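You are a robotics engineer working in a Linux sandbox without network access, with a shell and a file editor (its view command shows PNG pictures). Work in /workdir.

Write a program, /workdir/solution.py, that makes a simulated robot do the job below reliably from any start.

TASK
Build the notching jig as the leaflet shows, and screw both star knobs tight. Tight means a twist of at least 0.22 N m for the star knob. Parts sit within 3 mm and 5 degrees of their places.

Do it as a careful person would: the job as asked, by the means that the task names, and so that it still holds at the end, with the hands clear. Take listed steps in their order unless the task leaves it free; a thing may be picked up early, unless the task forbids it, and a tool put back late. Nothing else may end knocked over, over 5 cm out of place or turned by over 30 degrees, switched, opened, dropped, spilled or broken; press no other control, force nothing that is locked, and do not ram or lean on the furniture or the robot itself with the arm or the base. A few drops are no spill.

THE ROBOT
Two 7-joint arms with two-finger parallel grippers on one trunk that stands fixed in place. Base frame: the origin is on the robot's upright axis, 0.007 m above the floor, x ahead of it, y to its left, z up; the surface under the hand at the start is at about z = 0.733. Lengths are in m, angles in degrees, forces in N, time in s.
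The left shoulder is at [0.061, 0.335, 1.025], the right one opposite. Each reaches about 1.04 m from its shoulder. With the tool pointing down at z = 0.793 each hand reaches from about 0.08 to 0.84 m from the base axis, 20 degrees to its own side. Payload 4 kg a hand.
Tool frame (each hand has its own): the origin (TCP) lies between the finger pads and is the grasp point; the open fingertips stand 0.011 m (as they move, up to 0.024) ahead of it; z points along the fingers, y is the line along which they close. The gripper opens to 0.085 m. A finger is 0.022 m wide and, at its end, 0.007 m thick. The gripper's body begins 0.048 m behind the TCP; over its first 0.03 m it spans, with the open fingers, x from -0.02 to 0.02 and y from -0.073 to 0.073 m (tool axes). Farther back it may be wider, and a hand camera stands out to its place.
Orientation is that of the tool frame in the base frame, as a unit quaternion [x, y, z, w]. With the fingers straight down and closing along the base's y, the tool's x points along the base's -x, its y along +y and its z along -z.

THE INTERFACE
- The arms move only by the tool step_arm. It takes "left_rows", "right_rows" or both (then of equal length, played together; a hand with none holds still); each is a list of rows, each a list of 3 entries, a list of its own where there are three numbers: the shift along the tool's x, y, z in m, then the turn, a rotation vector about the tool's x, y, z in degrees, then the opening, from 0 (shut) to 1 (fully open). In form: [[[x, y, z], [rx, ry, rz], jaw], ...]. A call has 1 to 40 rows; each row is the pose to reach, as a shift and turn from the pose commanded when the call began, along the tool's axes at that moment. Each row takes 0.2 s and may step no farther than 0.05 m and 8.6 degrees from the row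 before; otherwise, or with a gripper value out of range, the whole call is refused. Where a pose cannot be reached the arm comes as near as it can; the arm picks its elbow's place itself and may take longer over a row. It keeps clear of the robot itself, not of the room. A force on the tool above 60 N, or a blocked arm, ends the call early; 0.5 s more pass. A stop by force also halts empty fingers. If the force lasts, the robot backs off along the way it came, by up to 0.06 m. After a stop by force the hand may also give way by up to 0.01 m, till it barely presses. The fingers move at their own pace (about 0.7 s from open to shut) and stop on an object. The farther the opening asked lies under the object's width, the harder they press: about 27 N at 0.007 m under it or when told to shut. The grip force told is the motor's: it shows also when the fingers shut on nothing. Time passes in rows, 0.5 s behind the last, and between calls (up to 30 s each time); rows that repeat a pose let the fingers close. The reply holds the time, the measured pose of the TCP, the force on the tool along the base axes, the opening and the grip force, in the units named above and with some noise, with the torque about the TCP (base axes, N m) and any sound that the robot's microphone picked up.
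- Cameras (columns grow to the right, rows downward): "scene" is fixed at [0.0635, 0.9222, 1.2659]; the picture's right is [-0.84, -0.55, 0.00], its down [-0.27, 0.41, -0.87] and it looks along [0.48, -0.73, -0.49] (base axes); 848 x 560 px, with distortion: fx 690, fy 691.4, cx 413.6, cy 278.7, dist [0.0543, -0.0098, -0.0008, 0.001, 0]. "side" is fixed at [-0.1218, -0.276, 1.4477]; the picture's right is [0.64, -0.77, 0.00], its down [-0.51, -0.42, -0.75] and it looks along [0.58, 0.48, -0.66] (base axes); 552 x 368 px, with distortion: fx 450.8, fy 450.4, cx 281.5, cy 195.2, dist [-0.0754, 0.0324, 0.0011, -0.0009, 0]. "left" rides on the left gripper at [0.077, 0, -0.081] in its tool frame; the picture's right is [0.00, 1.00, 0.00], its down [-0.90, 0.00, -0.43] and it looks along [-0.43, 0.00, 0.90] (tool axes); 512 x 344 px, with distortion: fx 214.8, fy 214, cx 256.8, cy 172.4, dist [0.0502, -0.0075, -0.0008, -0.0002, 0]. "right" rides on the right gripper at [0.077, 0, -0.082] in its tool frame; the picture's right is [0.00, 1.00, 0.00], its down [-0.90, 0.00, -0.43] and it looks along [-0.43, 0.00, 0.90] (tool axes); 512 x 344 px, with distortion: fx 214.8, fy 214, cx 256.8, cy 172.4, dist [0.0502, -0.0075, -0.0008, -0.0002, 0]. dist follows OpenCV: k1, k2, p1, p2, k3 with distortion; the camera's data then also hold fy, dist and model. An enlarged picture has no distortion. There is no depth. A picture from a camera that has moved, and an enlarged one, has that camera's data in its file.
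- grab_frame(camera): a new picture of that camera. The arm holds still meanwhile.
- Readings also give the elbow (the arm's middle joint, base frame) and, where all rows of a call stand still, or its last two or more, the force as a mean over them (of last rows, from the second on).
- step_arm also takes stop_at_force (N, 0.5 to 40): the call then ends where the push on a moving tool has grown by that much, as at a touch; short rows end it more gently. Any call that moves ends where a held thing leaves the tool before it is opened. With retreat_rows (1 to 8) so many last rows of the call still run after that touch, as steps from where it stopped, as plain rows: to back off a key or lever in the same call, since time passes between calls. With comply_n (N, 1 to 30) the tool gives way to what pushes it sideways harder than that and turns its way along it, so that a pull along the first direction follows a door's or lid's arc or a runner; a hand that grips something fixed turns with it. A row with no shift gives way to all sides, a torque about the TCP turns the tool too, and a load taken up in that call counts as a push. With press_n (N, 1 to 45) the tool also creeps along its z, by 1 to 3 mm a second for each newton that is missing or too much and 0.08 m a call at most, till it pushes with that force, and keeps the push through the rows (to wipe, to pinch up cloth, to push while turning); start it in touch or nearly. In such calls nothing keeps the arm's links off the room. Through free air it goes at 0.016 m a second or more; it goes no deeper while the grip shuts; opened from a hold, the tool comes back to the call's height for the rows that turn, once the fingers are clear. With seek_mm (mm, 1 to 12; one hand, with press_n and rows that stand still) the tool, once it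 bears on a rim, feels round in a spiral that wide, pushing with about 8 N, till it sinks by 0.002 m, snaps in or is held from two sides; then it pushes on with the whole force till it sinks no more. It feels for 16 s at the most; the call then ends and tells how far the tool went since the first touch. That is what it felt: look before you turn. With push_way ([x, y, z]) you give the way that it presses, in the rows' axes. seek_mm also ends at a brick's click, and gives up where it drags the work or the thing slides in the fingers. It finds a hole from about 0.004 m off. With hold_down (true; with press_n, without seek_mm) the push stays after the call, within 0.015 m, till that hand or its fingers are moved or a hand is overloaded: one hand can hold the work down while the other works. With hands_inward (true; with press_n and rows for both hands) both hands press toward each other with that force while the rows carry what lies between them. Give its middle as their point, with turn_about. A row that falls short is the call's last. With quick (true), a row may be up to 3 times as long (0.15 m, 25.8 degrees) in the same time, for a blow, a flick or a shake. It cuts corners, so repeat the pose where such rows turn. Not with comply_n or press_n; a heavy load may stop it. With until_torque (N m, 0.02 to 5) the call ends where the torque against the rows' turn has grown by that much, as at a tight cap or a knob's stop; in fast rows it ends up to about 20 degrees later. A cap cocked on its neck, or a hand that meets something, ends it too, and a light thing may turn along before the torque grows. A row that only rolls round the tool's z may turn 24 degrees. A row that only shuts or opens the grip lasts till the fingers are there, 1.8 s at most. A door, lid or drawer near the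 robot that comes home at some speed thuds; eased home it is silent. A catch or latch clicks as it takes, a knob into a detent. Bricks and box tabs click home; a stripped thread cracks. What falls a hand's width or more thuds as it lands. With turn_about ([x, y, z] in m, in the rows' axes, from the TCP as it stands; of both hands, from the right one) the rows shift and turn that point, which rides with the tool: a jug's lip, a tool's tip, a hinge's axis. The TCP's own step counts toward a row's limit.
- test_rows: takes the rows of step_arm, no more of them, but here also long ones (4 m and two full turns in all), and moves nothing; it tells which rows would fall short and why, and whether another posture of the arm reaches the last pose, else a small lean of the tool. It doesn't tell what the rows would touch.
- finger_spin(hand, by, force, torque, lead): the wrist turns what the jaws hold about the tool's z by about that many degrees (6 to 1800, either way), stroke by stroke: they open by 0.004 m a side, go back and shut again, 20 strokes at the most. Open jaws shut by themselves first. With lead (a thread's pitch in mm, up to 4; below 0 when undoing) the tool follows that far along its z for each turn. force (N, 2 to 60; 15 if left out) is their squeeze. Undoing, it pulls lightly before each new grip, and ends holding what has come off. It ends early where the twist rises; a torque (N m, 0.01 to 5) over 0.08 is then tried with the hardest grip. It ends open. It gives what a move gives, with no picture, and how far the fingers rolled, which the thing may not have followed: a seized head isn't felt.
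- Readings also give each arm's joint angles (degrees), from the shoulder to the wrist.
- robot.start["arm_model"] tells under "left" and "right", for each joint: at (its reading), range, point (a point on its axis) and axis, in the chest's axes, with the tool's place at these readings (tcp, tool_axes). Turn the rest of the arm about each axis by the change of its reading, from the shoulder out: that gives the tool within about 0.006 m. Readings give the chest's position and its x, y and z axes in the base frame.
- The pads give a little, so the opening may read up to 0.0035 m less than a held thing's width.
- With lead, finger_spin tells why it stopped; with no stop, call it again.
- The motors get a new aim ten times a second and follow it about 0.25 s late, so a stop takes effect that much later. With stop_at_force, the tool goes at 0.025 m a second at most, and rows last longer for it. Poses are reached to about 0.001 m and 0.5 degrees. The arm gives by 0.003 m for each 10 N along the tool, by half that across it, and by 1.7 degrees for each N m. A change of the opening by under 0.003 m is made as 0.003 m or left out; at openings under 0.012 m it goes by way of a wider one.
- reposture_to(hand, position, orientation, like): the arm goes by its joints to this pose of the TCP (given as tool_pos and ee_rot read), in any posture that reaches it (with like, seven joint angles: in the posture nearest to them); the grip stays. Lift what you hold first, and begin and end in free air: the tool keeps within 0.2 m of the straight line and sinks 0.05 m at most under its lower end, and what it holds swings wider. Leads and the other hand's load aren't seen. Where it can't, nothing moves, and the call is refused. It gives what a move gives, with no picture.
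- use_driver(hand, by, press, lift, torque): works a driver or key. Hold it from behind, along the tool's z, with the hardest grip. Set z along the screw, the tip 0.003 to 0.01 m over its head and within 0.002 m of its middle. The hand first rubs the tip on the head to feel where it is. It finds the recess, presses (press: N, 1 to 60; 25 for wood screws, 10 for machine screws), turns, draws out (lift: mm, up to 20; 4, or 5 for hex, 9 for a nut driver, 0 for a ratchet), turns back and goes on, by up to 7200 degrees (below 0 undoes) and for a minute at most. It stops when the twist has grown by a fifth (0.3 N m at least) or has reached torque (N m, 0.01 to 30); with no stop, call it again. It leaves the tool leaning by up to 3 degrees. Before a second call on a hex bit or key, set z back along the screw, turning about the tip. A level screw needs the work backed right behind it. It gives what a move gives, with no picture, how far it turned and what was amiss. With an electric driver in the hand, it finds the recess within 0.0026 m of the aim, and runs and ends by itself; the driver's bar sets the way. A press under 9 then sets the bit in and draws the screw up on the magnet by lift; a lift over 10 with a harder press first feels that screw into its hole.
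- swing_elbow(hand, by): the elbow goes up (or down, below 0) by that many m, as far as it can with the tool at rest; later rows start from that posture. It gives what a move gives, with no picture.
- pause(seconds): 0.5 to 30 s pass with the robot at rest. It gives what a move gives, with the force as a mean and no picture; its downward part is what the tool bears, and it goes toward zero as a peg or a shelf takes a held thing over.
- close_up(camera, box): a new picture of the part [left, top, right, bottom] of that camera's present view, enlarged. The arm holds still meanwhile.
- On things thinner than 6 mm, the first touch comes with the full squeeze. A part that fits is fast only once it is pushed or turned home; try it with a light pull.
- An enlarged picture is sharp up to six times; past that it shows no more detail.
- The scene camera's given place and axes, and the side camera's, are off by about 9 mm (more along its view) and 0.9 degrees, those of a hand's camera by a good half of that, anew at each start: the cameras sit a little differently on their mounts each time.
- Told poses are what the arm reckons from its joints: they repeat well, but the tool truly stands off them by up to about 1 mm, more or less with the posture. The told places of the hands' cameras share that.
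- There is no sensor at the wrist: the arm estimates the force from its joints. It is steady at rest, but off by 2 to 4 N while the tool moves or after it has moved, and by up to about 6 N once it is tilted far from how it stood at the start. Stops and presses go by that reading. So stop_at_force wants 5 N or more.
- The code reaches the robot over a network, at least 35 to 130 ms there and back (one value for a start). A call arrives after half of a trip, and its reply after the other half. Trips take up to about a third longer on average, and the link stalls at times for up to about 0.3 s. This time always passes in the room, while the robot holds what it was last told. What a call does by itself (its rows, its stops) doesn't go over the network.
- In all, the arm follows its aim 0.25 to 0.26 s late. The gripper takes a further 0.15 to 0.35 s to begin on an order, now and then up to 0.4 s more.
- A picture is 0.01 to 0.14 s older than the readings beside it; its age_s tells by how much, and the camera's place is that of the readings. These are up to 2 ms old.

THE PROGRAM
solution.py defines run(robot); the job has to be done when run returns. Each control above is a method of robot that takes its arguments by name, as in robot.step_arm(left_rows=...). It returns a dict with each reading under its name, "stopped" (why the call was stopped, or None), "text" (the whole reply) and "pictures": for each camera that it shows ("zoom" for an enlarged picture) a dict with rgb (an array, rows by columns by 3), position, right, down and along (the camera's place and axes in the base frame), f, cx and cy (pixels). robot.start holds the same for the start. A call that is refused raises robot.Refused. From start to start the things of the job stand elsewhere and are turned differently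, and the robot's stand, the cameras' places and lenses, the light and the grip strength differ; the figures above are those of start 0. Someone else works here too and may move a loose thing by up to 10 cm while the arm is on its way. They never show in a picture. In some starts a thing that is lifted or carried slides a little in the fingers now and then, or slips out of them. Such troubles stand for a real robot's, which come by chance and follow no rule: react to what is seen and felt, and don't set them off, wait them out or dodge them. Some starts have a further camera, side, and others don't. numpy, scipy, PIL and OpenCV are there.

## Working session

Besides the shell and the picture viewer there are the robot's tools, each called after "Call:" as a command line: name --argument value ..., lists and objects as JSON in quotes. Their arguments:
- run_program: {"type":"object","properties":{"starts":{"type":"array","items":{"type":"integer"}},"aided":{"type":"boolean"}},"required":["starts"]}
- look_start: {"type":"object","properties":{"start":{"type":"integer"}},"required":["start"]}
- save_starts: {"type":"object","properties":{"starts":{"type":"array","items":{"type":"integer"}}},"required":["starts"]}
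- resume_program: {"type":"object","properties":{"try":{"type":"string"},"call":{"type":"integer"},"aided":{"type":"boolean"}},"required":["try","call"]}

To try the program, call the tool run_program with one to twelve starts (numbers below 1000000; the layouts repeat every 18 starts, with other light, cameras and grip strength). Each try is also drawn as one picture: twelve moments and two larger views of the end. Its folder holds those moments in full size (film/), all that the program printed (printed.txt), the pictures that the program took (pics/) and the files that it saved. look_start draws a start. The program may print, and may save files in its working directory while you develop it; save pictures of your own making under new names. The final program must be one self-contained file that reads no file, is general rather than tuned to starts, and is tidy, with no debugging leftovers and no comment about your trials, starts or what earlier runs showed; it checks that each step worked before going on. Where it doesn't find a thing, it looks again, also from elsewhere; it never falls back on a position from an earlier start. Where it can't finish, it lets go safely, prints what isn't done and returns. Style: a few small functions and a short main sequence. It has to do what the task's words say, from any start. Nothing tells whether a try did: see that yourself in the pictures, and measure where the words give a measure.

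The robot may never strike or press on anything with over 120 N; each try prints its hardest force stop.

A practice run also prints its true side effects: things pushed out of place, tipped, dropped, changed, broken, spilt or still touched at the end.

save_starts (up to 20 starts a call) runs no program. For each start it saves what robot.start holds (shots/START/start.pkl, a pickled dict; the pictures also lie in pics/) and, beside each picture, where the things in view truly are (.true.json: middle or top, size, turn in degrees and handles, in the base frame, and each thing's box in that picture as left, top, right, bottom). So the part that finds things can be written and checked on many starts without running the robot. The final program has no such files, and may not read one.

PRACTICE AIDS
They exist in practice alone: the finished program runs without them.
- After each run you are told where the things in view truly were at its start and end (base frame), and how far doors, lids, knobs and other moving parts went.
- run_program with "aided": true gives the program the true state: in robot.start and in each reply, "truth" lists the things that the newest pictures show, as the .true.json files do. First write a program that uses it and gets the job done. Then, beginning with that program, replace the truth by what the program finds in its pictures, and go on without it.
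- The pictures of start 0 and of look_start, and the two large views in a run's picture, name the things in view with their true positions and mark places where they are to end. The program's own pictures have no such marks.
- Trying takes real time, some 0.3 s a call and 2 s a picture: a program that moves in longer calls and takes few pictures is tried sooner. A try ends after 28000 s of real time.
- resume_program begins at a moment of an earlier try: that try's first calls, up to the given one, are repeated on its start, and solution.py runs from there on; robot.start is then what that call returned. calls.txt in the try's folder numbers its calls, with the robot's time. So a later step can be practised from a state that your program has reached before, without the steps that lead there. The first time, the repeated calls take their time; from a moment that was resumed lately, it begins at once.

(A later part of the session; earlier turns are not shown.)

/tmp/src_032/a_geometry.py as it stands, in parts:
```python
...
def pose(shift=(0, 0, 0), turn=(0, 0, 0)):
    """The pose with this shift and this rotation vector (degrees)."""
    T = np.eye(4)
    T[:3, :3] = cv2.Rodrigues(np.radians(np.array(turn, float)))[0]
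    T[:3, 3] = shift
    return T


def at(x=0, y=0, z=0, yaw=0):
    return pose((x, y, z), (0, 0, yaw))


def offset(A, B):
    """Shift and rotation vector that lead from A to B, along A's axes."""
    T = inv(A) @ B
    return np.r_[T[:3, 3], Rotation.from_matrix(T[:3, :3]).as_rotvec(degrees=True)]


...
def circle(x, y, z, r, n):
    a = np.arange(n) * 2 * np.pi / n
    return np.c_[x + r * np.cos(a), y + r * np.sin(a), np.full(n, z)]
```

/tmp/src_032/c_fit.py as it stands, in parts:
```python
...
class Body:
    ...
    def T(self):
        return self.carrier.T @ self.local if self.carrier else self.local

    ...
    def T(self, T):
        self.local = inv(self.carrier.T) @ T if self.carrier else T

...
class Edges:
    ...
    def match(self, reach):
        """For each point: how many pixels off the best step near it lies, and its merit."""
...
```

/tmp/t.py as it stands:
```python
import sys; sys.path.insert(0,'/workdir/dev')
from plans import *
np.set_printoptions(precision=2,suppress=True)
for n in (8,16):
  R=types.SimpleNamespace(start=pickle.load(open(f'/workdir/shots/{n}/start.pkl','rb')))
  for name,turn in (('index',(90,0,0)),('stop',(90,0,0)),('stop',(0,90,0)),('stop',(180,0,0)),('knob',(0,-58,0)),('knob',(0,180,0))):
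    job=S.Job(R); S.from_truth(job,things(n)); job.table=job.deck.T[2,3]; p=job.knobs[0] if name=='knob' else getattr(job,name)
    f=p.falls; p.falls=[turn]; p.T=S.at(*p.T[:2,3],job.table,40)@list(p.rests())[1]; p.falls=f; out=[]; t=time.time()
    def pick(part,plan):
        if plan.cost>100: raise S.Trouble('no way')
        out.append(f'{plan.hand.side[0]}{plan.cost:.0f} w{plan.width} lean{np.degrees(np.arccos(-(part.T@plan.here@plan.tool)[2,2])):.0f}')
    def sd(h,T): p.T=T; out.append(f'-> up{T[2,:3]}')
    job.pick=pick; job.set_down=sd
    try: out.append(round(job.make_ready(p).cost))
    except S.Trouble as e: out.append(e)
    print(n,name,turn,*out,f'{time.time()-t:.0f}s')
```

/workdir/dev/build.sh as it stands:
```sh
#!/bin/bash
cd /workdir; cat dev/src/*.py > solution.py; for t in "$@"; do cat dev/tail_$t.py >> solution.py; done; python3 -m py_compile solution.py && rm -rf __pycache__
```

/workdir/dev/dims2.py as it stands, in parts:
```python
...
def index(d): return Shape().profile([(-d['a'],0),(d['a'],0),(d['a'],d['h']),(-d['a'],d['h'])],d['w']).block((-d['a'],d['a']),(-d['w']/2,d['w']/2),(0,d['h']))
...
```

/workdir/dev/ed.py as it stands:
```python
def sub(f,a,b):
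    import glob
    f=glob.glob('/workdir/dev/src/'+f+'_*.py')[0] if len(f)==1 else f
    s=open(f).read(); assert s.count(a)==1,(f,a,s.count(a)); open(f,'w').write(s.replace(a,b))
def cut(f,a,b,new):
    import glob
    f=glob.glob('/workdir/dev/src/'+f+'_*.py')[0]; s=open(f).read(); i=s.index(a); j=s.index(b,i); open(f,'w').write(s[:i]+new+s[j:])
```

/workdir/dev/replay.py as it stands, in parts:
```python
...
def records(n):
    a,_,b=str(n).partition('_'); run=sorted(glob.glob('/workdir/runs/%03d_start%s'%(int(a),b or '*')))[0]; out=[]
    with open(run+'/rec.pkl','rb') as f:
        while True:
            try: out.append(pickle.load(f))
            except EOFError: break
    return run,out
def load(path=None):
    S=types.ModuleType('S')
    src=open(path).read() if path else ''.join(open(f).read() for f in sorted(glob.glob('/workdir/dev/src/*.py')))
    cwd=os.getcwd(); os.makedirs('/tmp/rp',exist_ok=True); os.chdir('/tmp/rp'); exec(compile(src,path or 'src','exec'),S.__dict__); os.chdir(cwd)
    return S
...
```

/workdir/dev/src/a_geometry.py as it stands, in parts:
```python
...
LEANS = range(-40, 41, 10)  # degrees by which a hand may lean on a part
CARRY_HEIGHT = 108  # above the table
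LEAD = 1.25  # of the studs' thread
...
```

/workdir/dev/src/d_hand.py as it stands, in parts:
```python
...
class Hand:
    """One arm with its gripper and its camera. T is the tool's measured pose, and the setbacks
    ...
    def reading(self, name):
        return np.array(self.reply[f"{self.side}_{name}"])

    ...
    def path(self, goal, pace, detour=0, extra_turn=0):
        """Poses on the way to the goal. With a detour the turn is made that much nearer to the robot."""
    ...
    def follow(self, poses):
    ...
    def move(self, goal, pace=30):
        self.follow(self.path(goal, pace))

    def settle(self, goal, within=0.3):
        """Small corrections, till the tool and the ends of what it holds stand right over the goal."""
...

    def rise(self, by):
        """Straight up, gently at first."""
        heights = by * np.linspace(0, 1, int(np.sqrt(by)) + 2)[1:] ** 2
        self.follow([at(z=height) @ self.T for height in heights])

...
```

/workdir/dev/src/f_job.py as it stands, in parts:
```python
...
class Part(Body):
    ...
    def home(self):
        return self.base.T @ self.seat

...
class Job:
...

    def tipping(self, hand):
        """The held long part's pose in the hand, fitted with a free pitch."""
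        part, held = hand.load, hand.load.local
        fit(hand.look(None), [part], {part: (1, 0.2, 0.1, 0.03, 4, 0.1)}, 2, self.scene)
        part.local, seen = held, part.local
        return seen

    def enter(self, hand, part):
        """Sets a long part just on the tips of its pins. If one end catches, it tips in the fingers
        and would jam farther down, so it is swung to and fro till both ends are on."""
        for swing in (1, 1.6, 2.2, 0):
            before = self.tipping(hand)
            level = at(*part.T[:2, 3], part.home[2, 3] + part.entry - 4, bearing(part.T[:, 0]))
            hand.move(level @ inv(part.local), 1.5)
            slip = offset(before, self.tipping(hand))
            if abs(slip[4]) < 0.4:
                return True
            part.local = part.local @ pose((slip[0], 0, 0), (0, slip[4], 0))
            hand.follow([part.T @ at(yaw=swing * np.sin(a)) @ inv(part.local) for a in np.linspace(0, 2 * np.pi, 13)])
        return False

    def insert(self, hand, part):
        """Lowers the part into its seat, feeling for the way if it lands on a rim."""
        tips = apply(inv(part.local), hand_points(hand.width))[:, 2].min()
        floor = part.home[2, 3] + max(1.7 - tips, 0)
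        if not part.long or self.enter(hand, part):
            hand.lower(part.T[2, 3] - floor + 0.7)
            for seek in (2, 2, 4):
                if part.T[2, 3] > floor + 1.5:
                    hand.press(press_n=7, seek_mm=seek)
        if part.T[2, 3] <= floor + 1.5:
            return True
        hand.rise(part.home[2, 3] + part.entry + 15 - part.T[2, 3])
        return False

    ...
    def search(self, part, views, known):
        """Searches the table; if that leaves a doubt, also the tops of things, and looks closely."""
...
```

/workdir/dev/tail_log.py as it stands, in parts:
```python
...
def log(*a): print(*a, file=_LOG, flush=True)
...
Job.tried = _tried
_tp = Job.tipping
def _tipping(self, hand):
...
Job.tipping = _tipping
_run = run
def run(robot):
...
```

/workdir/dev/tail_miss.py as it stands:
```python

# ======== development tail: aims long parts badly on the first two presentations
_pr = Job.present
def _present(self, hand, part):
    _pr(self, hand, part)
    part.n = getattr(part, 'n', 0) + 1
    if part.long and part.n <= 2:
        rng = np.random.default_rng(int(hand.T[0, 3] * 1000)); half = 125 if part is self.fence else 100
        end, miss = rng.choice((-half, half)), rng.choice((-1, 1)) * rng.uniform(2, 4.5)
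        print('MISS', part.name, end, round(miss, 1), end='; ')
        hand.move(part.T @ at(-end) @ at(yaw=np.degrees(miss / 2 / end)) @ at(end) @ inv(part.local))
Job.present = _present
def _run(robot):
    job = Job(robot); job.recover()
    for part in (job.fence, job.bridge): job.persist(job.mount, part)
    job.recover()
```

Call:
run_program --starts '[34,28,41,30]' --aided true

```text
start 34: the program ran to its end; ended at 261 s after 125 calls; force stops 0; side effects: none; picture: runs/034_start34/film.png
truly, at the start (base frame, m): jig deck middle [0.656, 0.198, 0.781], turned 9.0 degrees; low bridge middle [0.873, 0.397, 0.763], turned -41.0 degrees; dark index block middle [0.398, -0.135, 0.753], turned 69.0 degrees; notched fence middle [0.776, 0.377, 0.775], turned -42.0 degrees; stop block middle [0.432, -0.071, 0.768], turned 168.0 degrees; washer middle [0.635, -0.092, 0.77], turned -127.0 degrees; washer middle [0.603, -0.135, 0.77], turned -127.0 degrees; star knob middle [0.502, 0.016, 0.757], turned 39.0 degrees; star knob middle [0.377, -0.015, 0.757], turned 76.0 degrees; washer holder middle [0.604, -0.134, 0.759], turned -127.0 degrees; leaflet middle [0.85, -0.095, 0.877], turned -127.0 degrees
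truly, at the end (base frame, m): jig deck middle [0.658, 0.199, 0.781], turned 8.0 degrees; low bridge middle [0.667, 0.129, 0.783], turned 8.0 degrees; dark index block middle [0.398, -0.135, 0.753], turned 69.0 degrees; notched fence middle [0.649, 0.256, 0.795], turned 8.0 degrees; stop block middle [0.432, -0.071, 0.768], turned 168.0 degrees; washer middle [0.635, -0.092, 0.77], turned -127.0 degrees; washer middle [0.603, -0.135, 0.77], turned -127.0 degrees; star knob middle [0.502, 0.016, 0.757], turned 39.0 degrees; star knob middle [0.377, -0.015, 0.757], turned 76.0 degrees
MISS fence 125 2.4; MISS bridge -100 3.3;

start 28: the program crashed; ended at 790 s after 313 calls; force stops 0; side effects: none; picture: runs/034_start28/film.png
truly, at the start (base frame, m): jig deck middle [0.48, 0.294, 0.777], turned -83.0 degrees; low bridge middle [0.513, 0.583, 0.759], turned 29.0 degrees; dark index block middle [0.414, 0.078, 0.749], turned 92.0 degrees; notched fence middle [0.325, 0.393, 0.771], turned -85.0 degrees; stop block middle [0.64, 0.253, 0.764], turned 131.0 degrees; washer middle [0.592, 0.079, 0.766], turned -79.0 degrees; washer middle [0.603, 0.026, 0.766], turned -79.0 degrees; star knob middle [0.49, -0.088, 0.753], turned -155.0 degrees; star knob middle [0.653, 0.189, 0.753], turned 21.0 degrees; dark wedge middle [0.332, 0.74, 0.784], turned -83.0 degrees; dark wedge middle [0.325, 0.799, 0.784], turned -83.0 degrees; wedge holder middle [0.328, 0.77, 0.755], turned -83.0 degrees; washer holder middle [0.602, 0.028, 0.755], turned -79.0 degrees; leaflet middle [0.81, 0.302, 0.873], turned -84.0 degrees
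truly, at the end (base frame, m): jig deck middle [0.299, 0.408, 0.786], turned -101.0 degrees; low bridge middle [0.514, 0.583, 0.759], turned 29.0 degrees; dark index block middle [0.414, 0.078, 0.749], turned 92.0 degrees; notched fence middle [0.324, 0.398, 0.804], turned -87.0 degrees; stop block middle [0.64, 0.253, 0.764], turned 131.0 degrees; washer middle [0.592, 0.079, 0.766], turned -79.0 degrees; washer middle [0.603, 0.026, 0.766], turned -79.0 degrees; star knob middle [0.49, -0.088, 0.753], turned -155.0 degrees; star knob middle [0.653, 0.189, 0.753], turned 21.0 degrees; dark wedge middle [0.332, 0.74, 0.784], turned -83.0 degrees; dark wedge middle [0.325, 0.799, 0.784], turned -83.0 degrees; wedge holder middle [0.328, 0.77, 0.755], turned -83.0 degrees
MISS fence -125 -3.8; SLID fence 5; @ 95 Trouble: the deck is not where it was expected
@ 147 Trouble: the right hand's move ended early (out of reach)
@ 191 Trouble: the right hand's move ended early (out of reach)
@ 231 Trouble: the right hand's move ended early (out of reach)
@ 271 Trouble: the right hand's move ended early (out of reach)
@ 311 Trouble: the right hand's move ended early (out of reach)
Traceback (most recent call last):
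  File "solution.py", line 1553, in run
    _run(Spy(robot))
    ~~~~^^^^^^^^^^^^
  File "solution.py", line 1568, in _run
    for part in (job.fence, job.bridge): job.persist(job.mount, part)
                                         ~~~~~~~~~~~^^^^^^^^^^^^^^^^^
  File "solution.py", line 1459, in persist
    raise Trouble(f"it did not work in {ATTEMPTS} attempts")
<run_path>.Trouble: it did not work in 6 attempts

start 41: the program ran to its end; ended at 574 s after 279 calls; force stops 0; side effects: none; picture: runs/034_start41/film.png
truly, at the start (base frame, m): jig deck middle [0.673, 0.183, 0.775], turned -105.0 degrees; low bridge middle [0.618, 0.527, 0.758], turned -162.0 degrees; dark index block middle [0.537, -0.044, 0.748], turned 24.0 degrees; notched fence middle [0.669, 0.392, 0.77], turned 3.0 degrees; stop block middle [0.564, -0.223, 0.763], turned -139.0 degrees; washer middle [0.774, -0.047, 0.764], turned -97.0 degrees; washer middle [0.767, -0.1, 0.764], turned -97.0 degrees; star knob middle [0.48, 0.261, 0.751], turned -19.0 degrees; star knob middle [0.549, -0.137, 0.751], turned -81.0 degrees
truly, at the end (base frame, m): jig deck middle [0.626, 0.435, 0.775], turned -173.0 degrees; low bridge middle [0.618, 0.504, 0.778], turned -173.0 degrees; dark index block middle [0.537, -0.044, 0.748], turned 24.0 degrees; notched fence middle [0.632, 0.377, 0.79], turned -173.0 degrees; stop block middle [0.564, -0.223, 0.763], turned -139.0 degrees; washer middle [0.774, -0.047, 0.764], turned -97.0 degrees; washer middle [0.767, -0.1, 0.764], turned -97.0 degrees; star knob middle [0.48, 0.261, 0.751], turned -19.0 degrees; star knob middle [0.549, -0.137, 0.751], turned -81.0 degrees; dark wedge middle [0.506, 0.63, 0.783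], turned -84.0 degrees; dark wedge middle [0.5, 0.69, 0.783], turned -84.0 degrees; wedge holder middle [0.503, 0.66, 0.754], turned -84.0 degrees
MISS fence 125 3.1; SLID bridge 3; MISS bridge -100 3.9; @ 124 Trouble: the deck is not where it was expected
MISS bridge -100 4.2; @ 221 Trouble: the bridge does not sit in its place

start 30: the program ran to its end; ended at 708 s after 296 calls; force stops 0; side effects: none; picture: runs/034_start30/film.png
truly, at the start (base frame, m): jig deck middle [0.454, 0.189, 0.783], turned 27.0 degrees; low bridge middle [0.531, 0.498, 0.766], turned -15.0 degrees; dark index block middle [0.599, 0.02, 0.756], turned -27.0 degrees; notched fence middle [0.385, 0.369, 0.778], turned -176.0 degrees; stop block middle [0.343, -0.195, 0.771], turned 179.0 degrees; washer middle [0.524, -0.035, 0.772], turned -87.0 degrees; washer middle [0.526, -0.089, 0.772], turned -87.0 degrees; star knob middle [0.369, -0.112, 0.759], turned 142.0 degrees; star knob middle [0.386, -0.041, 0.759], turned 4.0 degrees; washer holder middle [0.526, -0.087, 0.761], turned -87.0 degrees; leaflet middle [0.785, 0.084, 0.879], turned -83.0 degrees
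truly, at the end (base frame, m): jig deck middle [0.381, 0.401, 0.783], turned 176.0 degrees; low bridge middle [0.387, 0.471, 0.786], turned -4.0 degrees; dark index block middle [0.599, 0.02, 0.756], turned -27.0 degrees; notched fence middle [0.377, 0.344, 0.798], turned 176.0 degrees; stop block middle [0.343, -0.195, 0.771], turned 179.0 degrees; washer middle [0.524, -0.035, 0.772], turned -87.0 degrees; washer middle [0.526, -0.089, 0.772], turned -87.0 degrees; star knob middle [0.369, -0.112, 0.759], turned 142.0 degrees; star knob middle [0.386, -0.041, 0.759], turned 4.0 degrees; dark wedge middle [0.312, 0.639, 0.791], turned -87.0 degrees; dark wedge middle [0.309, 0.699, 0.791], turned -87.0 degrees; wedge holder middle [0.31, 0.669, 0.762], turned -87.0 degrees
MISS fence 125 -2.9; @ 81 Trouble: the deck is not where it was expected
MISS fence 125 2.8; SLID fence 5; SLID fence 4; @ 200 Trouble: the bridge is not where it was expected
MISS bridge -100 -2.5;
```

```bash
cd /workdir; cat > dev/ent.sh <<'E'
#!/bin/bash
# ent.sh runs/...: the insertions of long parts in short
for d in "$@"; do python3 - $d <<'P'
import sys,re
on=0;out=[]
for l in open(sys.argv[1]+'/log.txt'):
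    if re.match('[A-Z]',l):
        on=bool(re.match('INSERT.*(fence|bridge)',l))
        if on: out.append('\n'+sys.argv[1][-2:]+' '+l.split("'")[3]+l.split()[-1])
    elif on:
        if 'TIP' in l: out.append('p%.1f'%float(l.split('[')[1].strip(']\n').split()[4]))
        m=re.search(r'q=(\S+)',l)
        if m: out.append('q'+m[1][1:])
        m=re.search(r' (\d+)r .*-> \[([^\]]*)\] F \[([^\]]*)\]',l)
        if m: out.append('[%s%sr z%.1f F%s]'%('S' if 'seek' in l else 'f' if 'stopped' in l else '',m[1],float(m[2].split()[2])-700,m[3].split()[2]))
print(*out,end='')
P
done; echo
E
chmod +x dev/ent.sh; dev/ent.sh runs/034_*
```

```text
28 fence78 q.88 p0.1 [9r z156.8 F-0.1] q.90 p0.6 [15r z155.7 F-3.5] q.89 p1.0 [3r z156.0 F-1.3] q.92 p0.9 [f35r z149.9 F-1.2] [S6r z149.0 F3.4] [S6r z148.1 F4.3] [S6r z146.7 F3.7] [8r z170.9 F-8.7]
30 fence68 q.68 p-0.6 [8r z161.4 F4.1] q.65 p-0.8 [f37r z161.3 F0.0] [S6r z152.7 F0.4] [S6r z151.4 F4.2] [S6r z147.9 F3.8] [8r z174.7 F-8.5] 
30 fence162 q.62 p-0.3 [8r z159.2 F-0.4] q.57 p-0.8 [15r z158.7 F-2.5] q.61 p-0.6 [3r z160.0 F-1.7] q.61 p-0.5 [f35r z149.4 F-1.5] [S6r z142.9 F3.9] [S6r z141.9 F3.4] [S6r z135.0 F-0.7] [9r z177.5 F-5.2] 
30 fence184 q.65 p1.1 [8r z159.8 F-2.8] q.67 p0.2 [15r z160.0 F-3.1] q.59 p0.7 [3r z160.1 F-2.1] q.75 p0.9 [35r z110.2 F-1.6] [3r z110.2 F-1.4] [9r z150.0 F-3.5] 
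30 bridge282 q.67 p-0.2 [8r z110.2 F5.6] q.62 p-0.1 [f11r z110.2 F0.1] [S6r z96.5 F-1.0] [3r z96.5 F-0.2] [9r z136.6 F-2.8]
34 fence74 q.86 p-0.1 [9r z157.9 F-2.9] q.85 p-0.5 [35r z108.6 F0.2] [3r z108.1 F-1.3] [9r z147.2 F-0.9] 
34 bridge105 q.94 p0.1 [9r z113.1 F4.8] q.80 p-0.3 [15r z112.4 F1.4] q.79 p-0.1 [4r z112.4 F6.1] q.78 p-0.1 [f10r z112.3 F-1.5] [S6r z98.7 F1.4] [3r z98.7 F0.7] [9r z139.0 F-4.5]
41 fence77 q.86 p0.1 [9r z150.7 F0.1] q.85 p-1.0 [15r z150.3 F-2.2] q.72 p-0.5 [3r z150.1 F-2.4] q.69 p-0.7 [34r z101.5 F0.8] [3r z100.5 F-0.4] [9r z140.9 F-0.3] 
41 bridge111 q.80 p-0.6 [8r z108.0 F6.0] q.78 p-0.4 [f11r z108.0 F1.3] [S6r z102.9 F5.9] [S6r z102.9 F4.6] [S6r z102.2 F7.5] [7r z116.0 F-7.9] 
41 bridge212 q.50 p0.0 [8r z102.8 F5.5] q.77 p0.1 [f11r z102.8 F0.1] [S6r z88.5 F1.0] [3r z88.4 F0.4] [9r z128.2 F-1.6] 
41 bridge262 q.57 p2.0 [9r z99.5 F-0.9] q.82 p0.2 [15r z99.1 F-0.6] q.84 p1.9 [3r z100.1 F-1.3] q.84 p1.9 [9r z89.7 F2.1] [3r z88.3 F-0.9] [9r z128.2 F-1.1]
```

```bash
cd /workdir; cat > /tmp/t7.py <<'E'
import sys; sys.path.insert(0,'/workdir/dev')
from replay import *
np.set_printoptions(precision=2,suppress=True,linewidth=200)
S=load(); from scipy.spatial.transform import Rotation as Ro
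def P(r,s): return S.pose(1000*np.array(r[s+'_tool_pos']),Ro.from_quat(r[s+'_ee_rot']).as_rotvec(degrees=True))
def feat(a,kw,b,s):
    rows=kw[s+'_rows']; A=P(a,s); goal=A@S.pose(1000*np.array(rows[-1][0]),rows[-1][1]); B=P(b,s)
    return np.r_[B[2,3]-goal[2,3],S.offset(goal,B)[4],b[s+'_force'][2]-a[s+'_force'][2],(np.array(b[s+'_torque'])-a[s+'_torque'])@A[:3,1]]
free=[]
for n in ('34_28','34_30','34_34','34_41','32_30','32_33','32_35','32_38','32_42'):
    run,recs=records(n); last={}
    for i,(name,kw,r) in enumerate(recs):
        for s in('left','right'):
            if s+'_rows' in kw and s in last and len(kw)==1 and 0.016<r[s+'_gripper_width']<0.0215 and r[s+'_grip_force']>10:
                rows=kw[s+'_rows']; d=1000*np.array(rows[-1][0])
                if 7<np.linalg.norm(d)<11 and d[2]>5 and len(rows) in(8,9): print(n,i,feat(last[s],kw,r,s))
                elif len(rows)==3 and np.linalg.norm(d)>0.1 and n[:2]=='32': free.append(feat(last[s],kw,r,s))
            if s+'_tool_pos' in r: last[s]=r
free=np.array(free); print(len(free),free.std(0)); print(np.corrcoef(free.T))
E
python3 /tmp/t7.py
```

```text
34_28 80 [1.19 0.55 3.6  0.35]
34_30 70 [ 3.38 -0.06  7.1  -0.11]
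34_30 164 [ 0.07 -0.63  1.5  -0.5 ]
34_30 186 [-0.28  0.13 -0.8   0.24]
34_30 284 [3.35 0.25 6.4  0.22]
34_34 76 [ 0.41 -0.14  0.6  -0.17]
34_34 107 [ 3.77 -0.03  7.4  -0.2 ]
34_41 79 [0.28 0.54 2.5  0.1 ]
34_41 113 [4.25 0.23 6.8  0.29]
34_41 214 [ 3.24  0.13  6.1  -0.39]
34_41 264 [0.29 0.28 0.9  0.12]
42 [0.36 0.17 0.91 0.12]
[[ 1.   -0.22  0.02  0.21]
 [-0.22  1.   -0.22 -0.16]
 [ 0.02 -0.22  1.    0.31]
 [ 0.21 -0.16  0.31  1.  ]]
```

```bash
cd /workdir; python3 - <<'E'
import sys; sys.path.insert(0,'dev')
from ed import *
cut('f','    def tipping(','    def insert(','''    def enter(self, hand, part):
        """Dips a long part onto the tips of its pins, nudging its ends till neither is caught.
        Pushed farther with one end caught, it would tip and jam."""
        above = part.T
        for x, front, rear in NUDGES:
            hand.settle(above @ at(x, (front + rear) / 2, yaw=np.degrees((front - rear) / 225)) @ inv(part.local))
            free = hand.dip(1, 1, 1)
            push, moment = hand.dip(6.5, 1, 1) - free
            if push / 2 + abs(moment) / 0.225 < 1.4:
                return True
            hand.rise(11.5)
        return False

''')
sub('f','''        hand.rise(part.home[2, 3] + part.entry + 15 - part.T[2, 3])''','''        hand.rise(max(part.home[2, 3] + part.entry + 15 - part.T[2, 3], 1))''')
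sub('d','''    def rise(self, by):''','''    def dip(self, *steps):
        """Down by these steps. Returns the mean of the push and of the moment about the pads' axis."""
        felt = []
        for step in steps:
            self.move(at(z=-step) @ self.T, 1.5)
            felt.append((self.reading("force")[2], self.reading("torque") @ self.T[:3, 1]))
        return np.mean(felt, axis=0)

    def rise(self, by):''')
sub('a','''CARRY_HEIGHT =''','''NUDGES = sorted(itertools.product((0, 1.6, -1.6), repeat=3), key=norm)[:11]  # lengthwise, and of either end
CARRY_HEIGHT =''')
s=open('dev/tail_log.py').read(); i=s.index('_tp = Job.tipping'); j=s.index('_run = run')
open('dev/tail_log.py','w').write(s[:i]+'''_dp = Hand.dip
def _dip(self, *steps):
    v = _dp(self, *steps)
    if steps[0] == 1: self.free = v
    else: p, m = v - self.free; log('  DIP', round(p, 1), round(m, 2)); print(f'{p / 2 + abs(m) / 0.225:.1f}', end=' ')
    return v
Hand.dip = _dip
'''+s[j:])
sub('dev/tail_miss.py',"rng.uniform(2, 4.5)","rng.uniform(1.8, 3.8)")
sub('dev/tail_miss.py',"part.n <= 2","part.n <= 1")
E
dev/build.sh log miss
```

```text
(no output)
```

Call:
run_program --starts '[34,28,41,30]' --aided true

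```text
start 34: the program ran to its end; ended at 454 s after 288 calls; force stops 0; side effects: none; picture: runs/035_start34/film.png
truly, at the start (base frame, m): jig deck middle [0.656, 0.198, 0.781], turned 9.0 degrees; low bridge middle [0.873, 0.397, 0.763], turned -41.0 degrees; dark index block middle [0.398, -0.135, 0.753], turned 69.0 degrees; notched fence middle [0.776, 0.377, 0.775], turned -42.0 degrees; stop block middle [0.432, -0.071, 0.768], turned 168.0 degrees; washer middle [0.635, -0.092, 0.77], turned -127.0 degrees; washer middle [0.603, -0.135, 0.77], turned -127.0 degrees; star knob middle [0.502, 0.016, 0.757], turned 39.0 degrees; star knob middle [0.377, -0.015, 0.757], turned 76.0 degrees; washer holder middle [0.604, -0.134, 0.759], turned -127.0 degrees; leaflet middle [0.85, -0.095, 0.877], turned -127.0 degrees
truly, at the end (base frame, m): jig deck middle [0.653, 0.197, 0.781], turned 8.0 degrees; low bridge middle [0.662, 0.128, 0.783], turned 8.0 degrees; dark index block middle [0.398, -0.135, 0.753], turned 69.0 degrees; notched fence middle [0.645, 0.255, 0.795], turned 7.0 degrees; stop block middle [0.432, -0.071, 0.768], turned 168.0 degrees; washer middle [0.635, -0.092, 0.77], turned -127.0 degrees; washer middle [0.603, -0.135, 0.77], turned -127.0 degrees; star knob middle [0.502, 0.016, 0.757], turned 39.0 degrees; star knob middle [0.377, -0.015, 0.757], turned 76.0 degrees
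MISS fence -125 3.4; 4.2 5.0 0.3 MISS bridge 100 3.3; 4.7 3.5 4.2 3.3 5.0 4.2 5.4 3.7 4.1 3.3 3.9 1.3

start 28: the program ran to its end; ended at 560 s after 368 calls; force stops 0; side effects: none; picture: runs/035_start28/film.png
truly, at the start (base frame, m): jig deck middle [0.48, 0.294, 0.777], turned -83.0 degrees; low bridge middle [0.513, 0.583, 0.759], turned 29.0 degrees; dark index block middle [0.414, 0.078, 0.749], turned 92.0 degrees; notched fence middle [0.325, 0.393, 0.771], turned -85.0 degrees; stop block middle [0.64, 0.253, 0.764], turned 131.0 degrees; washer middle [0.592, 0.079, 0.766], turned -79.0 degrees; washer middle [0.603, 0.026, 0.766], turned -79.0 degrees; star knob middle [0.49, -0.088, 0.753], turned -155.0 degrees; star knob middle [0.653, 0.189, 0.753], turned 21.0 degrees; dark wedge middle [0.332, 0.74, 0.784], turned -83.0 degrees; dark wedge middle [0.325, 0.799, 0.784], turned -83.0 degrees; wedge holder middle [0.328, 0.77, 0.755], turned -83.0 degrees; washer holder middle [0.602, 0.028, 0.755], turned -79.0 degrees; leaflet middle [0.81, 0.302, 0.873], turned -84.0 degrees
truly, at the end (base frame, m): jig deck middle [0.48, 0.292, 0.777], turned -84.0 degrees; low bridge middle [0.41, 0.285, 0.779], turned -84.0 degrees; dark index block middle [0.414, 0.078, 0.749], turned 92.0 degrees; notched fence middle [0.538, 0.299, 0.791], turned -84.0 degrees; stop block middle [0.64, 0.253, 0.764], turned 131.0 degrees; washer middle [0.592, 0.079, 0.766], turned -79.0 degrees; washer middle [0.603, 0.026, 0.766], turned -79.0 degrees; star knob middle [0.49, -0.088, 0.753], turned -155.0 degrees; star knob middle [0.653, 0.189, 0.753], turned 21.0 degrees; dark wedge middle [0.332, 0.74, 0.784], turned -83.0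 degrees; dark wedge middle [0.325, 0.799, 0.784], turned -83.0 degrees; wedge holder middle [0.328, 0.77, 0.755], turned -83.0 degrees
MISS fence 125 3.8; 3.8 5.7 4.6 3.0 2.3 5.6 4.8 5.3 5.4 4.2 4.7 3.0 5.9 2.3 2.2 2.2 0.9 MISS bridge 100 -2.0; 6.7 7.4 7.4 6.6 6.8 5.2 6.9 0.2

start 41: the program ran to its end; ended at 579 s after 389 calls; force stops 0; side effects: none; picture: runs/035_start41/film.png
truly, at the start (base frame, m): jig deck middle [0.673, 0.183, 0.775], turned -105.0 degrees; low bridge middle [0.618, 0.527, 0.758], turned -162.0 degrees; dark index block middle [0.537, -0.044, 0.748], turned 24.0 degrees; notched fence middle [0.669, 0.392, 0.77], turned 3.0 degrees; stop block middle [0.564, -0.223, 0.763], turned -139.0 degrees; washer middle [0.774, -0.047, 0.764], turned -97.0 degrees; washer middle [0.767, -0.1, 0.764], turned -97.0 degrees; star knob middle [0.48, 0.261, 0.751], turned -19.0 degrees; star knob middle [0.549, -0.137, 0.751], turned -81.0 degrees
truly, at the end (base frame, m): jig deck middle [0.672, 0.183, 0.775], turned -104.0 degrees; low bridge middle [0.604, 0.201, 0.778], turned -104.0 degrees; dark index block middle [0.537, -0.044, 0.748], turned 24.0 degrees; notched fence middle [0.728, 0.169, 0.79], turned -104.0 degrees; stop block middle [0.564, -0.223, 0.763], turned -139.0 degrees; washer middle [0.774, -0.047, 0.764], turned -97.0 degrees; washer middle [0.767, -0.1, 0.764], turned -97.0 degrees; star knob middle [0.48, 0.261, 0.751], turned -19.0 degrees; star knob middle [0.549, -0.137, 0.751], turned -81.0 degrees; dark wedge middle [0.506, 0.63, 0.783], turned -84.0 degrees; dark wedge middle [0.5, 0.69, 0.783], turned -84.0 degrees; wedge holder middle [0.503, 0.66, 0.754], turned -84.0 degrees
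MISS fence 125 -2.7; 3.9 3.1 2.1 0.9 MISS bridge 100 2.6; 4.2 4.5 3.2 5.7 4.9 4.6 4.1 3.4 3.8 3.9 3.5 2.7 5.5 3.4 4.5 5.4 3.4 4.8 3.4 4.2 4.3 1.1

start 30: the program ran to its end; ended at 378 s after 214 calls; force stops 0; side effects: none; picture: runs/035_start30/film.png
truly, at the start (base frame, m): jig deck middle [0.454, 0.189, 0.783], turned 27.0 degrees; low bridge middle [0.531, 0.498, 0.766], turned -15.0 degrees; dark index block middle [0.599, 0.02, 0.756], turned -27.0 degrees; notched fence middle [0.385, 0.369, 0.778], turned -176.0 degrees; stop block middle [0.343, -0.195, 0.771], turned 179.0 degrees; washer middle [0.524, -0.035, 0.772], turned -87.0 degrees; washer middle [0.526, -0.089, 0.772], turned -87.0 degrees; star knob middle [0.369, -0.112, 0.759], turned 142.0 degrees; star knob middle [0.386, -0.041, 0.759], turned 4.0 degrees; washer holder middle [0.526, -0.087, 0.761], turned -87.0 degrees; leaflet middle [0.785, 0.084, 0.879], turned -83.0 degrees
truly, at the end (base frame, m): jig deck middle [0.456, 0.187, 0.783], turned 27.0 degrees; low bridge middle [0.487, 0.124, 0.786], turned 27.0 degrees; dark index block middle [0.599, 0.02, 0.756], turned -27.0 degrees; notched fence middle [0.429, 0.238, 0.798], turned 27.0 degrees; stop block middle [0.343, -0.195, 0.771], turned 179.0 degrees; washer middle [0.524, -0.035, 0.772], turned -87.0 degrees; washer middle [0.526, -0.089, 0.772], turned -87.0 degrees; star knob middle [0.369, -0.112, 0.759], turned 142.0 degrees; star knob middle [0.386, -0.041, 0.759], turned 4.0 degrees; dark wedge middle [0.312, 0.639, 0.791], turned -87.0 degrees; dark wedge middle [0.309, 0.699, 0.791], turned -87.0 degrees; wedge holder middle [0.31, 0.669, 0.762], turned -87.0 degrees
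MISS fence -125 -3.3; 2.0 1.4 MISS bridge -100 2.2; 6.4 3.6 3.8 4.2 5.7 8.0 6.5 7.4 1.3
```

```bash
cd /workdir; python3 - <<'E'
import sys; sys.path.insert(0,'dev')
from ed import *
sub('f','''            push, moment = hand.dip(6.5, 1, 1) - free
''','''            hand.wiggle(5)
            push, moment = hand.dip(2, 1, 1) - free
''')
sub('f','hand.rise(11.5)','hand.rise(12)')
sub('d','''    def rise(self, by):''','''    def wiggle(self, down):
        """Down in small circles."""
        rounds = [*np.tile(circle(0, 0, 0, 1.3, 6), (3, 1)), (0, 0, 0)]
        self.follow([at(x, y, -z) @ self.T for (x, y, _), z in zip(rounds, np.linspace(1.5, down, len(rounds)))])

    def rise(self, by):''')
sub('dev/tail_miss.py',"rng.uniform(1.8, 3.8)","rng.uniform(1.5, 4)")
E
dev/build.sh log miss
```

```text
(no output)
```

Call:
run_program --starts '[34,28,41,30,33,39]' --aided true

```text
start 34: the program ran to its end; ended at 479 s after 283 calls; force stops 0; side effects: none; picture: runs/036_start34/film.png
truly, at the start (base frame, m): jig deck middle [0.656, 0.198, 0.781], turned 9.0 degrees; low bridge middle [0.873, 0.397, 0.763], turned -41.0 degrees; dark index block middle [0.398, -0.135, 0.753], turned 69.0 degrees; notched fence middle [0.776, 0.377, 0.775], turned -42.0 degrees; stop block middle [0.432, -0.071, 0.768], turned 168.0 degrees; washer middle [0.635, -0.092, 0.77], turned -127.0 degrees; washer middle [0.603, -0.135, 0.77], turned -127.0 degrees; star knob middle [0.502, 0.016, 0.757], turned 39.0 degrees; star knob middle [0.377, -0.015, 0.757], turned 76.0 degrees; washer holder middle [0.604, -0.134, 0.759], turned -127.0 degrees; leaflet middle [0.85, -0.095, 0.877], turned -127.0 degrees
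truly, at the end (base frame, m): jig deck middle [0.653, 0.199, 0.781], turned 8.0 degrees; low bridge middle [0.664, 0.13, 0.783], turned 9.0 degrees; dark index block middle [0.398, -0.135, 0.753], turned 69.0 degrees; notched fence middle [0.645, 0.257, 0.795], turned 9.0 degrees; stop block middle [0.432, -0.071, 0.768], turned 168.0 degrees; washer middle [0.635, -0.092, 0.77], turned -127.0 degrees; washer middle [0.603, -0.135, 0.77], turned -127.0 degrees; star knob middle [0.502, 0.016, 0.757], turned 39.0 degrees; star knob middle [0.377, -0.015, 0.757], turned 76.0 degrees
MISS fence 125 2.8; 0.4 MISS bridge 100 1.5; 3.3 2.8 4.6 5.3 4.3 4.3 4.7 5.4 5.2 3.9 4.3 -0.0

start 28: the program ran to its end; ended at 251 s after 125 calls; force stops 0; side effects: none; picture: runs/036_start28/film.png
truly, at the start (base frame, m): jig deck middle [0.48, 0.294, 0.777], turned -83.0 degrees; low bridge middle [0.513, 0.583, 0.759], turned 29.0 degrees; dark index block middle [0.414, 0.078, 0.749], turned 92.0 degrees; notched fence middle [0.325, 0.393, 0.771], turned -85.0 degrees; stop block middle [0.64, 0.253, 0.764], turned 131.0 degrees; washer middle [0.592, 0.079, 0.766], turned -79.0 degrees; washer middle [0.603, 0.026, 0.766], turned -79.0 degrees; star knob middle [0.49, -0.088, 0.753], turned -155.0 degrees; star knob middle [0.653, 0.189, 0.753], turned 21.0 degrees; dark wedge middle [0.332, 0.74, 0.784], turned -83.0 degrees; dark wedge middle [0.325, 0.799, 0.784], turned -83.0 degrees; wedge holder middle [0.328, 0.77, 0.755], turned -83.0 degrees; washer holder middle [0.602, 0.028, 0.755], turned -79.0 degrees; leaflet middle [0.81, 0.302, 0.873], turned -84.0 degrees
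truly, at the end (base frame, m): jig deck middle [0.479, 0.294, 0.777], turned -84.0 degrees; low bridge middle [0.409, 0.287, 0.779], turned -84.0 degrees; dark index block middle [0.414, 0.078, 0.749], turned 92.0 degrees; notched fence middle [0.537, 0.3, 0.791], turned -84.0 degrees; stop block middle [0.64, 0.253, 0.764], turned 131.0 degrees; washer middle [0.592, 0.079, 0.766], turned -79.0 degrees; washer middle [0.603, 0.026, 0.766], turned -79.0 degrees; star knob middle [0.49, -0.088, 0.753], turned -155.0 degrees; star knob middle [0.653, 0.189, 0.753], turned 21.0 degrees; dark wedge middle [0.332, 0.74, 0.784], turned -83.0 degrees; dark wedge middle [0.325, 0.799, 0.784], turned -83.0 degrees; wedge holder middle [0.328, 0.77, 0.755], turned -83.0 degrees
MISS fence 125 -1.9; 0.9 MISS bridge -100 2.8; 0.6

start 41: the program ran to its end; ended at 324 s after 174 calls; force stops 0; side effects: none; picture: runs/036_start41/film.png
truly, at the start (base frame, m): jig deck middle [0.673, 0.183, 0.775], turned -105.0 degrees; low bridge middle [0.618, 0.527, 0.758], turned -162.0 degrees; dark index block middle [0.537, -0.044, 0.748], turned 24.0 degrees; notched fence middle [0.669, 0.392, 0.77], turned 3.0 degrees; stop block middle [0.564, -0.223, 0.763], turned -139.0 degrees; washer middle [0.774, -0.047, 0.764], turned -97.0 degrees; washer middle [0.767, -0.1, 0.764], turned -97.0 degrees; star knob middle [0.48, 0.261, 0.751], turned -19.0 degrees; star knob middle [0.549, -0.137, 0.751], turned -81.0 degrees
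truly, at the end (base frame, m): jig deck middle [0.674, 0.181, 0.775], turned -104.0 degrees; low bridge middle [0.606, 0.199, 0.778], turned -104.0 degrees; dark index block middle [0.537, -0.044, 0.748], turned 24.0 degrees; notched fence middle [0.73, 0.167, 0.79], turned -104.0 degrees; stop block middle [0.564, -0.223, 0.763], turned -139.0 degrees; washer middle [0.774, -0.047, 0.764], turned -97.0 degrees; washer middle [0.767, -0.1, 0.764], turned -97.0 degrees; star knob middle [0.48, 0.261, 0.751], turned -19.0 degrees; star knob middle [0.549, -0.137, 0.751], turned -81.0 degrees; dark wedge middle [0.506, 0.63, 0.783], turned -84.0 degrees; dark wedge middle [0.5, 0.69, 0.783], turned -84.0 degrees; wedge holder middle [0.503, 0.66, 0.754], turned -84.0 degrees
MISS fence 125 2.9; 2.7 3.2 4.6 3.5 0.8 SLID bridge 5; MISS bridge 100 1.6; 0.3

start 30: the program ran to its end; ended at 266 s after 127 calls; force stops 0; side effects: none; picture: runs/036_start30/film.png
truly, at the start (base frame, m): jig deck middle [0.454, 0.189, 0.783], turned 27.0 degrees; low bridge middle [0.531, 0.498, 0.766], turned -15.0 degrees; dark index block middle [0.599, 0.02, 0.756], turned -27.0 degrees; notched fence middle [0.385, 0.369, 0.778], turned -176.0 degrees; stop block middle [0.343, -0.195, 0.771], turned 179.0 degrees; washer middle [0.524, -0.035, 0.772], turned -87.0 degrees; washer middle [0.526, -0.089, 0.772], turned -87.0 degrees; star knob middle [0.369, -0.112, 0.759], turned 142.0 degrees; star knob middle [0.386, -0.041, 0.759], turned 4.0 degrees; washer holder middle [0.526, -0.087, 0.761], turned -87.0 degrees; leaflet middle [0.785, 0.084, 0.879], turned -83.0 degrees
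truly, at the end (base frame, m): jig deck middle [0.454, 0.191, 0.783], turned 27.0 degrees; low bridge middle [0.486, 0.129, 0.786], turned 27.0 degrees; dark index block middle [0.599, 0.02, 0.756], turned -27.0 degrees; notched fence middle [0.428, 0.243, 0.798], turned 27.0 degrees; stop block middle [0.343, -0.195, 0.771], turned 179.0 degrees; washer middle [0.524, -0.035, 0.772], turned -87.0 degrees; washer middle [0.526, -0.089, 0.772], turned -87.0 degrees; star knob middle [0.369, -0.112, 0.759], turned 142.0 degrees; star knob middle [0.386, -0.041, 0.759], turned 4.0 degrees; dark wedge middle [0.312, 0.639, 0.791], turned -87.0 degrees; dark wedge middle [0.309, 0.699, 0.791], turned -87.0 degrees; wedge holder middle [0.31, 0.669, 0.762], turned -87.0 degrees
MISS fence 125 2.3; 0.0 MISS bridge -100 -1.9; 0.8

start 33: the program ran to its end; ended at 267 s after 136 calls; force stops 0; side effects: none; picture: runs/036_start33/film.png
truly, at the start (base frame, m): jig deck middle [0.37, 0.169, 0.77], turned -93.0 degrees; low bridge middle [0.47, 0.528, 0.752], turned 1.0 degrees; dark index block middle [0.699, -0.096, 0.742], turned -46.0 degrees; notched fence middle [0.518, 0.281, 0.764], turned 91.0 degrees; stop block middle [0.555, -0.014, 0.757], turned -3.0 degrees; washer middle [0.514, -0.106, 0.759], turned -100.0 degrees; washer middle [0.504, -0.159, 0.759], turned -100.0 degrees; star knob middle [0.379, -0.15, 0.746], turned -11.0 degrees; star knob middle [0.299, -0.095, 0.746], turned 38.0 degrees; washer holder middle [0.505, -0.158, 0.748], turned -100.0 degrees; leaflet middle [0.767, 0.18, 0.866], turned -90.0 degrees
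truly, at the end (base frame, m): jig deck middle [0.37, 0.168, 0.77], turned -93.0 degrees; low bridge middle [0.3, 0.172, 0.772], turned -93.0 degrees; dark index block middle [0.699, -0.096, 0.742], turned -46.0 degrees; notched fence middle [0.428, 0.165, 0.784], turned -93.0 degrees; stop block middle [0.555, -0.014, 0.757], turned -3.0 degrees; washer middle [0.514, -0.106, 0.759], turned -100.0 degrees; washer middle [0.504, -0.159, 0.759], turned -100.0 degrees; star knob middle [0.379, -0.15, 0.746], turned -11.0 degrees; star knob middle [0.299, -0.095, 0.746], turned 38.0 degrees; dark wedge middle [0.282, 0.596, 0.777], turned -84.0 degrees; dark wedge middle [0.276, 0.656, 0.777], turned -84.0 degrees; wedge holder middle [0.279, 0.626, 0.748], turned -84.0 degrees
MISS fence 125 2.3; 0.7 MISS bridge 100 2.0; 0.3

start 39: the program ran to its end; ended at 622 s after 354 calls; force stops 0; side effects: none; picture: runs/036_start39/film.png
truly, at the start (base frame, m): jig deck middle [0.581, 0.142, 0.775], turned -174.0 degrees; low bridge middle [0.612, 0.507, 0.758], turned -178.0 degrees; dark index block middle [0.492, 0.006, 0.748], turned 26.0 degrees; notched fence middle [0.782, 0.202, 0.77], turned -90.0 degrees; stop block middle [0.709, -0.047, 0.763], turned -82.0 degrees; washer middle [0.623, -0.115, 0.764], turned -85.0 degrees; washer middle [0.627, -0.169, 0.764], turned -85.0 degrees; star knob middle [0.473, -0.169, 0.751], turned -115.0 degrees; star knob middle [0.771, -0.121, 0.751], turned -45.0 degrees; washer holder middle [0.627, -0.167, 0.753], turned -85.0 degrees
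truly, at the end (base frame, m): jig deck middle [0.577, 0.14, 0.775], turned -175.0 degrees; low bridge middle [0.571, 0.209, 0.778], turned -175.0 degrees; dark index block middle [0.492, 0.006, 0.748], turned 26.0 degrees; notched fence middle [0.582, 0.082, 0.79], turned -175.0 degrees; stop block middle [0.709, -0.047, 0.763], turned -82.0 degrees; washer middle [0.623, -0.115, 0.764], turned -85.0 degrees; washer middle [0.627, -0.169, 0.764], turned -85.0 degrees; star knob middle [0.473, -0.169, 0.751], turned -115.0 degrees; star knob middle [0.771, -0.121, 0.751], turned -45.0 degrees; dark wedge middle [0.52, 0.612, 0.783], turned -90.0 degrees; dark wedge middle [0.52, 0.672, 0.783], turned -90.0 degrees; wedge holder middle [0.52, 0.642, 0.754], turned -90.0 degrees
MISS fence -125 2.9; 2.8 1.7 1.6 2.0 3.0 -0.4 MISS bridge 100 -3.8; 5.0 2.0 7.0 1.5 2.5 6.0 5.6 3.2 2.4 4.0 4.5 SLID bridge 2; 2.1 0.3
```

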